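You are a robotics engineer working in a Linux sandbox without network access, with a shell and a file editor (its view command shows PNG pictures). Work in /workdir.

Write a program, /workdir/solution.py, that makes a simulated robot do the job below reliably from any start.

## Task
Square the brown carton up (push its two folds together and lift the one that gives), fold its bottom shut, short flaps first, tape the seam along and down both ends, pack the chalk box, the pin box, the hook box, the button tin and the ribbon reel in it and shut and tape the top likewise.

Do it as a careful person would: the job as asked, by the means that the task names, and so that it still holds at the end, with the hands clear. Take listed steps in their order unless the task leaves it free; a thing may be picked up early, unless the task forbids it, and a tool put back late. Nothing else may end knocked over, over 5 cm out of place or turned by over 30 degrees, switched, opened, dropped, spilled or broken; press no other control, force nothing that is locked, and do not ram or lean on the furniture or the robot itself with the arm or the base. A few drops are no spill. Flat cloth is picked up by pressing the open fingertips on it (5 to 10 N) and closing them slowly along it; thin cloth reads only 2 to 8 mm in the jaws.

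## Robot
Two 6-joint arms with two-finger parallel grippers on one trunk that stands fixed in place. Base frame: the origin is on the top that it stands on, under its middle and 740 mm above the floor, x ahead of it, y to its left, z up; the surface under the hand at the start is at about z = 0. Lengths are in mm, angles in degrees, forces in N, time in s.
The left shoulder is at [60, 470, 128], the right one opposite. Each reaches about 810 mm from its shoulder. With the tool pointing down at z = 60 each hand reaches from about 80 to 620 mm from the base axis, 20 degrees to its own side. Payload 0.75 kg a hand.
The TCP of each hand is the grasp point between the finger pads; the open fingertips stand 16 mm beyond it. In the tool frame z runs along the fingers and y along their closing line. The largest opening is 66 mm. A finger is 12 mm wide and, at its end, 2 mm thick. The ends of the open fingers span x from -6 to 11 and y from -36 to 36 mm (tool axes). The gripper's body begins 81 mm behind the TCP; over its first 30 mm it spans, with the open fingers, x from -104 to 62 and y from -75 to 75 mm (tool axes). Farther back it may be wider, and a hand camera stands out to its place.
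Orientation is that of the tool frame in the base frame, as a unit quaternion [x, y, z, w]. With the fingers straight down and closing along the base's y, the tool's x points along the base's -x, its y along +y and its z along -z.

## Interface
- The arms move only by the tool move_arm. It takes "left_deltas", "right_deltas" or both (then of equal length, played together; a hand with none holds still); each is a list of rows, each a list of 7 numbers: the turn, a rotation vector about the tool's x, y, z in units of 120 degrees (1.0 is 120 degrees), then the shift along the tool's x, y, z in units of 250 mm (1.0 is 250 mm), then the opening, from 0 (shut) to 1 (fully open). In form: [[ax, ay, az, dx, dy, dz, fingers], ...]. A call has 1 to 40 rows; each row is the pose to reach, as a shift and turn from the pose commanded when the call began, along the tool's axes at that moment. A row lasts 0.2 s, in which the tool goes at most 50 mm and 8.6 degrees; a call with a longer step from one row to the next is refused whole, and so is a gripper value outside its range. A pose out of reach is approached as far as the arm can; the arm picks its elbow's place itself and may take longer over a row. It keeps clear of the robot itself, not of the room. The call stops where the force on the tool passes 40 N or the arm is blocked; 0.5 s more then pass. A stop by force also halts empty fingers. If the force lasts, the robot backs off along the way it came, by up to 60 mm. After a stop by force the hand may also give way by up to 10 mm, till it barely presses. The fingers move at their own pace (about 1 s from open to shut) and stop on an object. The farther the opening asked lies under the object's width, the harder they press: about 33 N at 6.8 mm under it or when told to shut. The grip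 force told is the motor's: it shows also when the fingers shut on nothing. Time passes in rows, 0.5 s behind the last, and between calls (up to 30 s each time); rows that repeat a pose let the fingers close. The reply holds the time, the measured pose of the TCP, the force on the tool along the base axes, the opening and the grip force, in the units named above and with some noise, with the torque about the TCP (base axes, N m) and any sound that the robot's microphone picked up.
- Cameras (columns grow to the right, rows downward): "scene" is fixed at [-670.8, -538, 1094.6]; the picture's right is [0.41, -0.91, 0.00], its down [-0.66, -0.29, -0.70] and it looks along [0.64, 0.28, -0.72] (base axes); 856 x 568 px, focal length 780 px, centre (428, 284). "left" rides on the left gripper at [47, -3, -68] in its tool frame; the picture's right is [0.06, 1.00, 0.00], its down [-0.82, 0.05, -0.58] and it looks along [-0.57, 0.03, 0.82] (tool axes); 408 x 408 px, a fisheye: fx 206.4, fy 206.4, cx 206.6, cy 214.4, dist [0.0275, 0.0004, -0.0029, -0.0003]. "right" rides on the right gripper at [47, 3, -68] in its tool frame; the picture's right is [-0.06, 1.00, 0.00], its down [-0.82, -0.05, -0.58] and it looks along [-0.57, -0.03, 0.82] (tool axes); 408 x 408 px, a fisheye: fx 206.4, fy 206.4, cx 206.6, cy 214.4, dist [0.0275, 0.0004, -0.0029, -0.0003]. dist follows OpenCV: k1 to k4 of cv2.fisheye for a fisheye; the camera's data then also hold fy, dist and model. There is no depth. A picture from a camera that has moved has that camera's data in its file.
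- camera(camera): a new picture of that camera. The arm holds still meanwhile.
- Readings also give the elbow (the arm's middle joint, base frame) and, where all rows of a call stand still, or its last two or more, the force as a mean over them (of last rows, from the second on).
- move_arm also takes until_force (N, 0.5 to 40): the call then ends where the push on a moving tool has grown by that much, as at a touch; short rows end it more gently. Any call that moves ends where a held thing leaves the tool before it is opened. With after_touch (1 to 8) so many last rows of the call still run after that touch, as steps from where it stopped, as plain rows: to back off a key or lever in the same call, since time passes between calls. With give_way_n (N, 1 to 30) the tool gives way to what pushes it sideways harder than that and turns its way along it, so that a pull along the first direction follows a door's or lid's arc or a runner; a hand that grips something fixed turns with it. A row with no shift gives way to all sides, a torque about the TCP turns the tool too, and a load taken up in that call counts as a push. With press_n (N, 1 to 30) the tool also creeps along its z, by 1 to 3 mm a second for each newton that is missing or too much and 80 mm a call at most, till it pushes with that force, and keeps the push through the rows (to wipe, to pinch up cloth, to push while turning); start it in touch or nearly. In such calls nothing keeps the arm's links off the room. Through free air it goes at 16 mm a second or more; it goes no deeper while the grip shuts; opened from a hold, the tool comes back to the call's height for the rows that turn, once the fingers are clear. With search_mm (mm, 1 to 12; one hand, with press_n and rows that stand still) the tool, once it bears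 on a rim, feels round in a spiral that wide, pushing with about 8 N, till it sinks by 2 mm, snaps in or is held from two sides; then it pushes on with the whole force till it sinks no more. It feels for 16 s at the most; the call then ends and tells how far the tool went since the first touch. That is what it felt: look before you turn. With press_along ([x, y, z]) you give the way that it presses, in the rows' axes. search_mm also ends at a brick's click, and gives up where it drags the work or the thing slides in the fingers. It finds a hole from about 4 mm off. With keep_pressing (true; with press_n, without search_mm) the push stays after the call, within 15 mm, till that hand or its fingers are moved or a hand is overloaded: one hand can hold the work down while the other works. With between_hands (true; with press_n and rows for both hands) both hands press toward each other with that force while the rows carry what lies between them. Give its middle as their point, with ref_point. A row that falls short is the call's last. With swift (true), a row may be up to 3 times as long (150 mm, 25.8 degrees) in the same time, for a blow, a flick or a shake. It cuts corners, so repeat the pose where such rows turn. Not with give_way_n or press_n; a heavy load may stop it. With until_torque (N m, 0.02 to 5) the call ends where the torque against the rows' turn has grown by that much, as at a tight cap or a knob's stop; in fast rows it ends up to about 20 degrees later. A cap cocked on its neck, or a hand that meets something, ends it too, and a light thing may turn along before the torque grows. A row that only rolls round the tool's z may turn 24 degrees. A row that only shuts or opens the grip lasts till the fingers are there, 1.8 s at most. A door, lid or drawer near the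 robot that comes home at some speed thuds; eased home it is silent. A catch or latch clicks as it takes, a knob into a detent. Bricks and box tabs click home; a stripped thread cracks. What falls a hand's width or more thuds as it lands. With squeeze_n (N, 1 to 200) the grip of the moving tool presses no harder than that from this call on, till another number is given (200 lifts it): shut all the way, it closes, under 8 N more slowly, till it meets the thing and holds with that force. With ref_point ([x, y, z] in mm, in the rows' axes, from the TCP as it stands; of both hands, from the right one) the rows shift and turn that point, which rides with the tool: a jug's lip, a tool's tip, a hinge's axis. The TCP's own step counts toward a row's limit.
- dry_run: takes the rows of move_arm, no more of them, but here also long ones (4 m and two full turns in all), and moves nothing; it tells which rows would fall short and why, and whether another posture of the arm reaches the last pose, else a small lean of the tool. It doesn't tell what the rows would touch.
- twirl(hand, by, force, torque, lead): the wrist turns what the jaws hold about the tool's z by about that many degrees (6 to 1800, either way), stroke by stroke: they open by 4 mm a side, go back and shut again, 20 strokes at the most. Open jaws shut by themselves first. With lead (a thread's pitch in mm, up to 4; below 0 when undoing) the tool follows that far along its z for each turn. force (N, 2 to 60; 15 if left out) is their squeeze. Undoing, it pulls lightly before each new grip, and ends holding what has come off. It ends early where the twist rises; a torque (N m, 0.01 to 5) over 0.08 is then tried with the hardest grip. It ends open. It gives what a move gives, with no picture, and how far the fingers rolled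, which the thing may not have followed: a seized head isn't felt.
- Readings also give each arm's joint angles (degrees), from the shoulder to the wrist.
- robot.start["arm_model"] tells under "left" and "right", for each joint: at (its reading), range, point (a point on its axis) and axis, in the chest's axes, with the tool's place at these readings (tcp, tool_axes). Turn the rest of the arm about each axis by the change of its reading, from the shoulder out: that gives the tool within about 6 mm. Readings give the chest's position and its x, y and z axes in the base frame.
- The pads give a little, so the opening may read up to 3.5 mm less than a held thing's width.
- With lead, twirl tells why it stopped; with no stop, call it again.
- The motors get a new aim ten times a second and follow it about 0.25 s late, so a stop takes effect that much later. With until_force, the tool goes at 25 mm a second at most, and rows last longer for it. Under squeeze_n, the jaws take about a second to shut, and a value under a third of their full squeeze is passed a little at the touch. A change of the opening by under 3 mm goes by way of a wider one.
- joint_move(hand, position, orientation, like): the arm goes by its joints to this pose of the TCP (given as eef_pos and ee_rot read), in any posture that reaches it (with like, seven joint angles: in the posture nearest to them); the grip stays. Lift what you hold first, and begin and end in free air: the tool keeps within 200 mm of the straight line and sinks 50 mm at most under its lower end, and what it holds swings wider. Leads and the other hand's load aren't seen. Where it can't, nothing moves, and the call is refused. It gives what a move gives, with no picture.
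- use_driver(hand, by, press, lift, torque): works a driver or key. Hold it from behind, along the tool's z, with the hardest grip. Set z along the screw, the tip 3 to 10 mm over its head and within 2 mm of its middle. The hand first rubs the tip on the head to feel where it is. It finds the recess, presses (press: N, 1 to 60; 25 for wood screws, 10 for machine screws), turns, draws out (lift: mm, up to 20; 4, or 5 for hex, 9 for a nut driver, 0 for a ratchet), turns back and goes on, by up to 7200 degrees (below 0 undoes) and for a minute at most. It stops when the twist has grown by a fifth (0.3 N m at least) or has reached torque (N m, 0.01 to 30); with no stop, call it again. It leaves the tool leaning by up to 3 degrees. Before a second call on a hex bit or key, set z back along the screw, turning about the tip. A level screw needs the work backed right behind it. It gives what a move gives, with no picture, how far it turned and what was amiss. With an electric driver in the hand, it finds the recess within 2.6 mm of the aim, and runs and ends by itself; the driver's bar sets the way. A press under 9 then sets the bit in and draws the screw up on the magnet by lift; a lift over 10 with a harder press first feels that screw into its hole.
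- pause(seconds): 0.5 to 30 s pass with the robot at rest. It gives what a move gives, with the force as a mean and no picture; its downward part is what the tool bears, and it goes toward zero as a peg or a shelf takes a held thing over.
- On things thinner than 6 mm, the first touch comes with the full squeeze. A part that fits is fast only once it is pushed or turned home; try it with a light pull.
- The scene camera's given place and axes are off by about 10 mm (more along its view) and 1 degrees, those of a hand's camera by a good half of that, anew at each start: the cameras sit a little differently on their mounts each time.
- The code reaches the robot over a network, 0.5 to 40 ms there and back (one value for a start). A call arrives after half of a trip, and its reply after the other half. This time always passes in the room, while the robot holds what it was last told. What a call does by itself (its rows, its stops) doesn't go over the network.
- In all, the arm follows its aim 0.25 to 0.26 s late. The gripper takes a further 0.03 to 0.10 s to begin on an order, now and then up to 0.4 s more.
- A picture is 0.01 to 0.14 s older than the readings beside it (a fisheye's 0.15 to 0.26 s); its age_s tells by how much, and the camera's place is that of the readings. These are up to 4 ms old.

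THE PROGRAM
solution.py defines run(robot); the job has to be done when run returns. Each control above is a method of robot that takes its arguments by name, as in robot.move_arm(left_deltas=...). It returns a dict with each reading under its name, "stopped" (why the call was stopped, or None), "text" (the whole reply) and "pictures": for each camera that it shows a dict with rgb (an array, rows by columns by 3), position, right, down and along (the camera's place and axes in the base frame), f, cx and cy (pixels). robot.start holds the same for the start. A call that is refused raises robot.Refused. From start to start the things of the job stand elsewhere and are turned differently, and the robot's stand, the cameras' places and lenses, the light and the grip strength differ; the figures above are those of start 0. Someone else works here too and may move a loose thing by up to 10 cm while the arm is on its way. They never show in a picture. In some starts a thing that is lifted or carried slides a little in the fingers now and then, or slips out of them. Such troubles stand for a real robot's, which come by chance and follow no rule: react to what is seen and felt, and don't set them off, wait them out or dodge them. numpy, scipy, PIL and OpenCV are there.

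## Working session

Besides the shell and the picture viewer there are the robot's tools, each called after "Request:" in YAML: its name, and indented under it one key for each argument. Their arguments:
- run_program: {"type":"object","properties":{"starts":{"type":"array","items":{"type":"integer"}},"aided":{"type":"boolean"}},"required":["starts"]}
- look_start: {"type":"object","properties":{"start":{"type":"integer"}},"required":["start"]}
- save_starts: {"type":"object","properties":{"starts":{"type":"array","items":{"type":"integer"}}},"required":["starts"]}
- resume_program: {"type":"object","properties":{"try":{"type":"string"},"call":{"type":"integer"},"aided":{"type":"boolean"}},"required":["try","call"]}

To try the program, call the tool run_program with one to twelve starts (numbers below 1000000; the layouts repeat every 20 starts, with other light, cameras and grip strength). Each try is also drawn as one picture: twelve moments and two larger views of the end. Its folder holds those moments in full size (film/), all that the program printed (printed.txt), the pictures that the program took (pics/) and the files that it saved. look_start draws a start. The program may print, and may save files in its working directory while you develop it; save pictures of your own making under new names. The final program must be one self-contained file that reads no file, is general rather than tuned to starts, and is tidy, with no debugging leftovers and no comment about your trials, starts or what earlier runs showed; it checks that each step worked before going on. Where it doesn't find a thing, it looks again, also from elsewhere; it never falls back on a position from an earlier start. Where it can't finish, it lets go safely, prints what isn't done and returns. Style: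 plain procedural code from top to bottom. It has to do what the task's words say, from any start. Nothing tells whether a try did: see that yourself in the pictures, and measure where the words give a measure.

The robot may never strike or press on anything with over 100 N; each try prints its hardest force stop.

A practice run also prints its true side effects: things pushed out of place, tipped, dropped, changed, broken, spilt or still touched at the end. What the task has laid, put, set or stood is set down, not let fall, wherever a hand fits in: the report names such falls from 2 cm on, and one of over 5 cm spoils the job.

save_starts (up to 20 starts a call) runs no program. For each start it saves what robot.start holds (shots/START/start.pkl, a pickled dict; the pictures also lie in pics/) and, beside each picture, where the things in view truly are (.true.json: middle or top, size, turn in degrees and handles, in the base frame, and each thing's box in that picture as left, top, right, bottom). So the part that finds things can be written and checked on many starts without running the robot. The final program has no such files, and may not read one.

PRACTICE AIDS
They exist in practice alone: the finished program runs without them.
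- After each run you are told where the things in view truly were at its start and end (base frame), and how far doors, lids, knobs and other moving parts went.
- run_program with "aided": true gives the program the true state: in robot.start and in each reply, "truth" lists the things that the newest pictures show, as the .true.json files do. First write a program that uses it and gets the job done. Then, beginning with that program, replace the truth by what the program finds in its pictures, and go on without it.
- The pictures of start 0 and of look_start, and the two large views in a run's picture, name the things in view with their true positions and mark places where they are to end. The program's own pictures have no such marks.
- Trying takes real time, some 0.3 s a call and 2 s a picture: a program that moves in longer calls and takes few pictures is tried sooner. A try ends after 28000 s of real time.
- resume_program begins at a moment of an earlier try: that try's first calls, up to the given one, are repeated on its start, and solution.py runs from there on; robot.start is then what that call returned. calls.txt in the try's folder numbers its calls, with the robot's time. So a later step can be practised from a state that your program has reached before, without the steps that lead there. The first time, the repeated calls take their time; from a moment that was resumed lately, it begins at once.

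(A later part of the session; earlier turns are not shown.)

```bash
cd /workdir; wc -l src/*.py dev/*.py; cat src/p1.py
```

```text
   384 src/p1.py
   488 src/p2.py
   737 src/p3.py
    51 dev/c1.py
    20 dev/c2.py
    20 dev/c3.py
    19 dev/c4.py
    46 dev/cal.py
    41 dev/cal2.py
    18 dev/cal3.py
    14 dev/cam.py
    83 dev/chk.py
    26 dev/col.py
    13 dev/e1.py
    18 dev/e10.py
    21 dev/e11.py
    30 dev/e12.py
    34 dev/e13.py
    68 dev/e14.py
     2 dev/e15.py
    17 dev/e16.py
    12 dev/e17.py
    10 dev/e18.py
    13 dev/e19.py
    24 dev/e2.py
     9 dev/e20.py
    14 dev/e21.py
    18 dev/e22.py
    21 dev/e23.py
    30 dev/e24.py
     6 dev/e25.py
    17 dev/e26.py
    24 dev/e27.py
    13 dev/e3.py
    31 dev/e4.py
    21 dev/e5.py
    27 dev/e6.py
    25 dev/e7.py
    34 dev/e8.py
    18 dev/e9.py
    34 dev/f1.py
    21 dev/f2.py
    31 dev/f3.py
    30 dev/f4.py
    38 dev/fake.py
    10 dev/gun.py
    11 dev/hh.py
    16 dev/jump.py
    33 dev/lay.py
   152 dev/lib0.py
    26 dev/lib1.py
    20 dev/mont.py
    54 dev/p2_look.py
    67 dev/p2_old.py
     7 dev/q.py
     1 dev/rel.py
    16 dev/sc.py
    11 dev/sheet.py
    29 dev/t.py
    23 dev/t1.py
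    28 dev/v.py
   157 dev/w.py
  3332 total
"""Squares the brown carton up, tapes its bottom, packs the five trimmings and tapes its top.

Lengths are in mm, angles in degrees, forces in N. A Pose is a point and a rotation matrix in the base frame.
For the carton, a runs along the seam (away from the robot) and b across it (to the left).
"""
import re
from collections import namedtuple
from itertools import combinations
from types import SimpleNamespace

import cv2
import numpy as np
from scipy.spatial.transform import Rotation

X, Y, Z = np.eye(3)
LEFT, RIGHT = 'left', 'right'
Pose = namedtuple('Pose', 'p R')
rig = SimpleNamespace()  # the robot, its last reading, its errors, and what each hand was last told


class Trouble(Exception):
    """A step did not work."""


# ---------------------------------------------------------------- geometry

def sin(angle):
    return np.sin(np.radians(angle))


def cos(angle):
    return np.cos(np.radians(angle))


def tan(angle):
    return np.tan(np.radians(angle))


def unit(vector):
    return np.asarray(vector, float) / np.linalg.norm(vector)


def level(vector):
    return np.array([vector[0], vector[1], 0.])


def heading(vector):
    return np.degrees(np.arctan2(vector[1], vector[0]))


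def wrapped(angle, period=360):
    return (angle + period / 2) % period - period / 2


def turn_by(vector):
    return cv2.Rodrigues(np.radians(vector))[0]


def turn(axis, angle):
    return turn_by(unit(axis) * angle)


def turn_vector(R):
    return np.degrees(Rotation.from_matrix(R).as_rotvec())


def placed(x, y, yaw):
    return Pose(np.array([x, y, 0.]), turn(Z, yaw))


def yaw_of(pose):
    return heading(pose.R[:, 0])


def alike(pose, other):
    """A pose turned by half turns so that it lies as the other does."""
    return placed(*pose.p[:2], yaw_of(other) + wrapped(yaw_of(pose) - yaw_of(other), 180))


def local(pose, x=0., y=0., z=0.):
    return pose.p + pose.R @ [x, y, z]


def shifted(pose, shift):
    return Pose(pose.p + shift, pose.R)


def chained(first, *others):
    """Each pose taken in the frame of the one before."""
    for pose in others:
        first = Pose(local(first, *pose.p), first.R @ pose.R)
    return first


def inverse(pose):
    return Pose(-pose.R.T @ pose.p, pose.R.T)


def between(start, end, share):
    return Pose(start.p + (end.p - start.p) * share, start.R @ turn_by(turn_vector(start.R.T @ end.R) * share))


def apart(one, other):
    """Distance and angle between two poses."""
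    return np.linalg.norm(one.p - other.p), np.linalg.norm(turn_vector(one.R.T @ other.R))


def pointing(fingers, camera_side):
    """Tool orientation with the fingers along one direction and the camera towards another."""
    z = unit(fingers)
    x = unit(camera_side - z * (camera_side @ z))
    return np.column_stack([x, np.cross(z, x), z])


def slanted(toward, angle, camera_side):
    """Fingers down, but slanted by an angle towards a level direction."""
    return pointing(unit(toward) * sin(angle) - Z * cos(angle), camera_side)


def tips_at(point, R):
    return Pose(point - R[:, 2] * 16, R)


DOWN = pointing(-Z, -X)

# ---------------------------------------------------------------- the arms

SHOULDER = {LEFT: np.array([60., 470., 128.]), RIGHT: np.array([60., -470., 128.])}
MIRROR = {LEFT: -1, RIGHT: 1}
UPPER_ARM, FOREARM, HAND_LENGTH = np.array([60., 0., 300.]), 300., 199.7
JOINT_MIN = np.array([-175., -104., 2., -175., -105., -175.])
JOINT_MAX = np.array([175., 70., 178., 175., 126., 175.])
HAND_CORNERS = np.array([(-104, y, -81) for y in (-21, 21)] + [(62, y, -53) for y in (-15, 15)]
                        + [(x, y, z) for x in (-18, 18) for y in (-75, 75) for z in (-81, -111)], float)
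FULL_OPENING = 66.
PAST_SHOULDER = Pose(np.array([335., -470., 390.]), slanted(X, 12, -X))  # clear of the leaflet, and the held gun of the arm


def joints_for(hand, pose):
    """The six joint angles for a tool pose; those of a stretched arm if it is too far."""
    wrist = pose.p - pose.R[:, 2] * HAND_LENGTH - SHOULDER[hand]
    upper = np.linalg.norm(UPPER_ARM)
    span = min(np.linalg.norm(wrist), upper + FOREARM - 0.01)
    azimuth, polar = heading(wrist), np.degrees(np.arccos(unit(wrist)[2]))
    at_shoulder = np.degrees(np.arccos((upper ** 2 + span ** 2 - FOREARM ** 2) / (2 * upper * span)))
    at_wrist = np.degrees(np.arccos((FOREARM ** 2 + span ** 2 - upper ** 2) / (2 * FOREARM * span)))
    lift = polar - at_shoulder - np.degrees(np.arctan2(UPPER_ARM[0], UPPER_ARM[2]))
    M = (turn(Z, azimuth) @ turn(Y, polar + at_wrist)).T @ pose.R
    side = MIRROR[hand]
    return np.array([side * azimuth, lift, polar + at_wrist - lift, side * heading(M[:, 2]),
                     np.degrees(np.arccos(np.clip(M[2, 2], -1, 1))), side * heading([-M[2, 0], M[2, 1]])])


def pose_for(hand, q):
    side = MIRROR[hand]
    upper = turn(Z, side * q[0]) @ turn(Y, q[1])
    fore = upper @ turn(Y, q[2])
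    R = fore @ turn(Z, side * q[3]) @ turn(Y, q[4]) @ turn(Z, side * q[5])
    return Pose(SHOULDER[hand] + upper @ UPPER_ARM + fore[:, 2] * FOREARM + R[:, 2] * HAND_LENGTH, R)


def joint_room(hand, pose):
    """Degrees left to the nearest joint limit, to a stretched arm, or till the left upper arm leans back to the wall."""
    q = joints_for(hand, pose)
    return min((q - JOINT_MIN).min(), (JOINT_MAX - q).min(), q[2] - 25, q[1] + 18 if hand == LEFT else np.inf)


def base_room(hand, pose):
    """How much nearer to the arm's own base the hand may come."""
    return np.linalg.norm((pose.p + HAND_CORNERS @ pose.R.T - SHOULDER[hand])[:, :2], axis=1).min() - 112


def softness(hand, point):
    """Millimetres that the arm gives upwards for each newton."""
    return np.clip((np.linalg.norm(level(point - SHOULDER[hand])) - 90) / 330, 0.2, 1.2)


def bent(hand, pose, offsets):
    """Where the tool gets to from a pose if the joints turn on by these angles."""
    q = joints_for(hand, pose)
    old, new = pose_for(hand, q), pose_for(hand, q + offsets)
    return Pose(pose.p + new.p - old.p, new.R)


def pose_of(hand):
    """Where the tool truly is: its reading, corrected for the joints' errors."""
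    read = Pose(np.array(rig.reading[hand + '_eef_pos'], float), Rotation.from_quat(rig.reading[hand + '_ee_rot']).as_matrix())
    return bent(hand, read, rig.error[hand][:6])


def tips_of(hand):
    return local(pose_of(hand), z=16)


def force_on(hand):
    return np.array(rig.reading[hand + '_contact_force'], float)


def width_of(hand):
    return rig.reading[hand + '_width']


def camera_pose(shot):
    axes = np.column_stack([shot['right'], shot['down'], shot['along']])
    return Pose(np.array(shot['position'], float), Rotation.from_matrix(axes).as_matrix())


def connect(robot):
    rig.robot, rig.reading = robot, robot.start
    rig.error = {hand: np.zeros(12) for hand in SHOULDER}  # of the six joints, then of the camera's turn and place
    rig.aim = {hand: pose_of(hand) for hand in SHOULDER}
    rig.opening = {hand: FULL_OPENING for hand in SHOULDER}
    rig.mount, rig.heard = {}, []
    rig.taken = {}  # for a hand that carries something, the pose in which it took it
    for hand, tool in rig.aim.items():
        camera = camera_pose(robot.start['pictures'][hand])
        rig.mount[hand] = Pose(tool.R.T @ (camera.p - tool.p), tool.R.T @ camera.R)


def rows_for(hand, path):
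    (p0, R0), *told = [bent(hand, pose, -rig.error[hand][:6]) for pose in [rig.aim[hand]] + path]
    opening = min(1., rig.opening[hand] / FULL_OPENING)
    return [[*map(float, turn_vector(R0.T @ R) / 120), *map(float, R0.T @ (p - p0) / 250), float(opening)] for p, R in told]


def play(paths, hold=0, may_stop=False, **options):
    """Sends one pose a row to each hand. Tells whether it ran to its end; an unforeseen stop is Trouble.

    After any stop, both arms aim at where they stand."""
    count = max(len(path) for path in paths.values()) + hold
    paths = {hand: (path + path[-1:] * count)[:count] for hand, path in paths.items()}
    while all(paths.values()):
        lead_in = in_steps({hand: [rig.aim[hand], path[0]] for hand, path in paths.items()}, 45, 8)
        rows = {}
        for hand in paths:
            path = lead_in[hand] + paths[hand][1:]
            rows[hand + '_deltas'] = rows_for(hand, path[:40])
            rig.aim[hand], paths[hand] = path[:40][-1], path[40:]
        rig.reading = rig.robot.move_arm(**rows, **options)
        stopped = rig.reading['stopped']
        rig.heard += [sound for line in rig.reading['text'].splitlines() if line.startswith('heard') for sound in re.findall(r'\w+', line)]
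        for hand in SHOULDER:
            if stopped or hand + ' hand out of reach' in rig.reading['text']:
                rig.aim[hand] = pose_of(hand)
        if stopped and (may_stop or 'until_force' in options):
            return False
        if stopped:
            raise Trouble('the arm was stopped: ' + stopped)
    return True


def in_steps(ways, mm, deg):
    """Divides the hands' ways, each a list of poses, into common steps of at most mm and deg."""
    paths = {hand: [] for hand in ways}
    for leg in range(min(len(way) for way in ways.values()) - 1):
        lengths = np.array([apart(way[leg], way[leg + 1]) for way in ways.values()])
        count = max(1, int(np.ceil((lengths / [mm, deg]).max())))
        for hand, way in ways.items():
            paths[hand] += [between(way[leg], way[leg + 1], (row + 1) / count) for row in range(count)]
    return paths


def move(left=None, right=None, mm=30., deg=7., **options):
    """Straight lines through a pose or a list of poses for each hand."""
    ways = {hand: [rig.aim[hand]] + (goal if isinstance(goal, list) else [goal])
            for hand, goal in ((LEFT, left), (RIGHT, right)) if goal is not None}
    return play(in_steps(ways, mm, deg), **options)


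def joint_path(hand, start, goal):
    first, last = joints_for(hand, start), joints_for(hand, goal)
    if last[2] < 13:
        raise Trouble('a place is out of reach')
    fine = [start] + [pose_for(hand, q) for q in np.linspace(first, last, 21)[1:]]
    count = int(np.ceil(20 * (np.array([apart(*pair) for pair in zip(fine, fine[1:])]) / [40, 7.5]).max())) + 1
    return [pose_for(hand, q) for q in np.linspace(first, last, count + 1)[1:]]


def swing(left=None, right=None, **options):
    """Goes by the joints, so that the wrist never meets its limit. The right hand passes its shoulder high up."""
    paths = {}
    if left is not None:
        paths[LEFT] = joint_path(LEFT, rig.aim[LEFT], left)
    if right is not None:
        stops = [rig.aim[RIGHT], right]
        if (stops[0].p[1] - PAST_SHOULDER.p[1]) * (right.p[1] - PAST_SHOULDER.p[1]) < -2500:
            stops.insert(1, PAST_SHOULDER)
        paths[RIGHT] = [pose for leg in zip(stops, stops[1:]) for pose in joint_path(RIGHT, *leg)]
    return play(paths, **options)


def nudge(hand, shift, **options):
    return move(**{hand: shifted(rig.aim[hand], shift)}, **options)


def settle(*hands):
    """Takes up what the soft joints lag behind their aim."""
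    goals = {hand: rig.aim[hand] for hand in hands}
    rig.aim.update({hand: pose_of(hand) for hand in hands})
    move(**goals, hold=1)


def follow(left=None, right=None, mm=12., deg=7., most=22.):
    """Like move, but step by step, aiming beyond each pose by as much as a load holds the soft arm back."""
    ways = {hand: [rig.aim[hand]] + way for hand, way in ((LEFT, left), (RIGHT, right)) if way}
    lead = {hand: np.zeros(3) for hand in ways}
    for poses in zip(*in_steps(ways, mm, deg).values()):
        move(**{hand: shifted(pose, lead[hand]) for hand, pose in zip(ways, poses)}, mm=10)
        for hand, pose in zip(ways, poses):
            lead[hand] += 0.6 * (pose.p - pose_of(hand).p)
            lead[hand] *= most / max(most, np.linalg.norm(lead[hand]))


def touch(hand, direction, distance):
    """Feels along a direction; tells whether it met something."""
    goal = shifted(rig.aim[hand], unit(direction) * distance)
    met = not move(**{hand: goal}, mm=min(5, 5 * softness(hand, goal.p)), until_force=4)
    rig.aim[hand] = Pose(rig.aim[hand].p, goal.R)
    return met


def press_down(hand, force):
    """Lowers a hand that is at most a little above something till it bears on it; tells whether it does."""
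    for _ in range(8):
        missing = force - force_on(hand)[2]
        if missing < 1:
            return True
        nudge(hand, -Z * np.clip(missing * 0.6, 3, 7), mm=7)
    return False


def set_jaws(hand, opening, **options):
    rig.opening[hand] = opening
    play({hand: [rig.aim[hand]]}, hold=5, **options)


def wait(seconds):
    rig.reading = rig.robot.pause(seconds=seconds)



def take_hold(hand, name, width, force):
    """Shuts the jaws on a thing that is to be carried."""
    set_jaws(hand, 0, squeeze_n=force)
    if not -6 < width_of(hand) - width < 8:
        raise Trouble(f'the hand has not got the {name}')
    rig.taken[hand] = Pose(pose_of(hand).p, rig.aim[hand].R)


def put_back(hand):
    grasp = rig.taken[hand]
    swing(**{hand: shifted(grasp, Z * 190)})
    move(**{hand: shifted(grasp, Z * 70)}, hold=1)
    settle(hand)
    move(**{hand: grasp}, mm=8, hold=1, may_stop=True)
    settle(hand)
    set_jaws(hand, min(FULL_OPENING, width_of(hand) + 32))
    del rig.taken[hand]
    nudge(hand, Z * 120)


def withdraw():
    """Frees both hands and lifts them. What they carry goes back where it lay."""
    rig.taken = {hand: grasp for hand, grasp in rig.taken.items() if width_of(hand) > 12}
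    for hand in SHOULDER:
        rig.aim[hand] = pose_of(hand)
        if hand not in rig.taken:
            rig.opening[hand] = min(FULL_OPENING, width_of(hand) + 14)
    play({hand: [rig.aim[hand]] for hand in SHOULDER}, hold=3, may_stop=True)
    move(**{hand: shifted(aim, Z * np.clip(230 - aim.p[2], 110 if hand in rig.taken else 20, 200)) for hand, aim in rig.aim.items()},
         mm=20, may_stop=True)
    for hand in list(rig.taken):
        put_back(hand)


def retried(step, *arguments):
    """Runs a step that begins with a look, and again after Trouble."""
    for _ in range(3):
        try:
            return step(*arguments)
        except Trouble as trouble:
            print(f'Trying again, as {trouble}.')
            withdraw()
    return step(*arguments)
```

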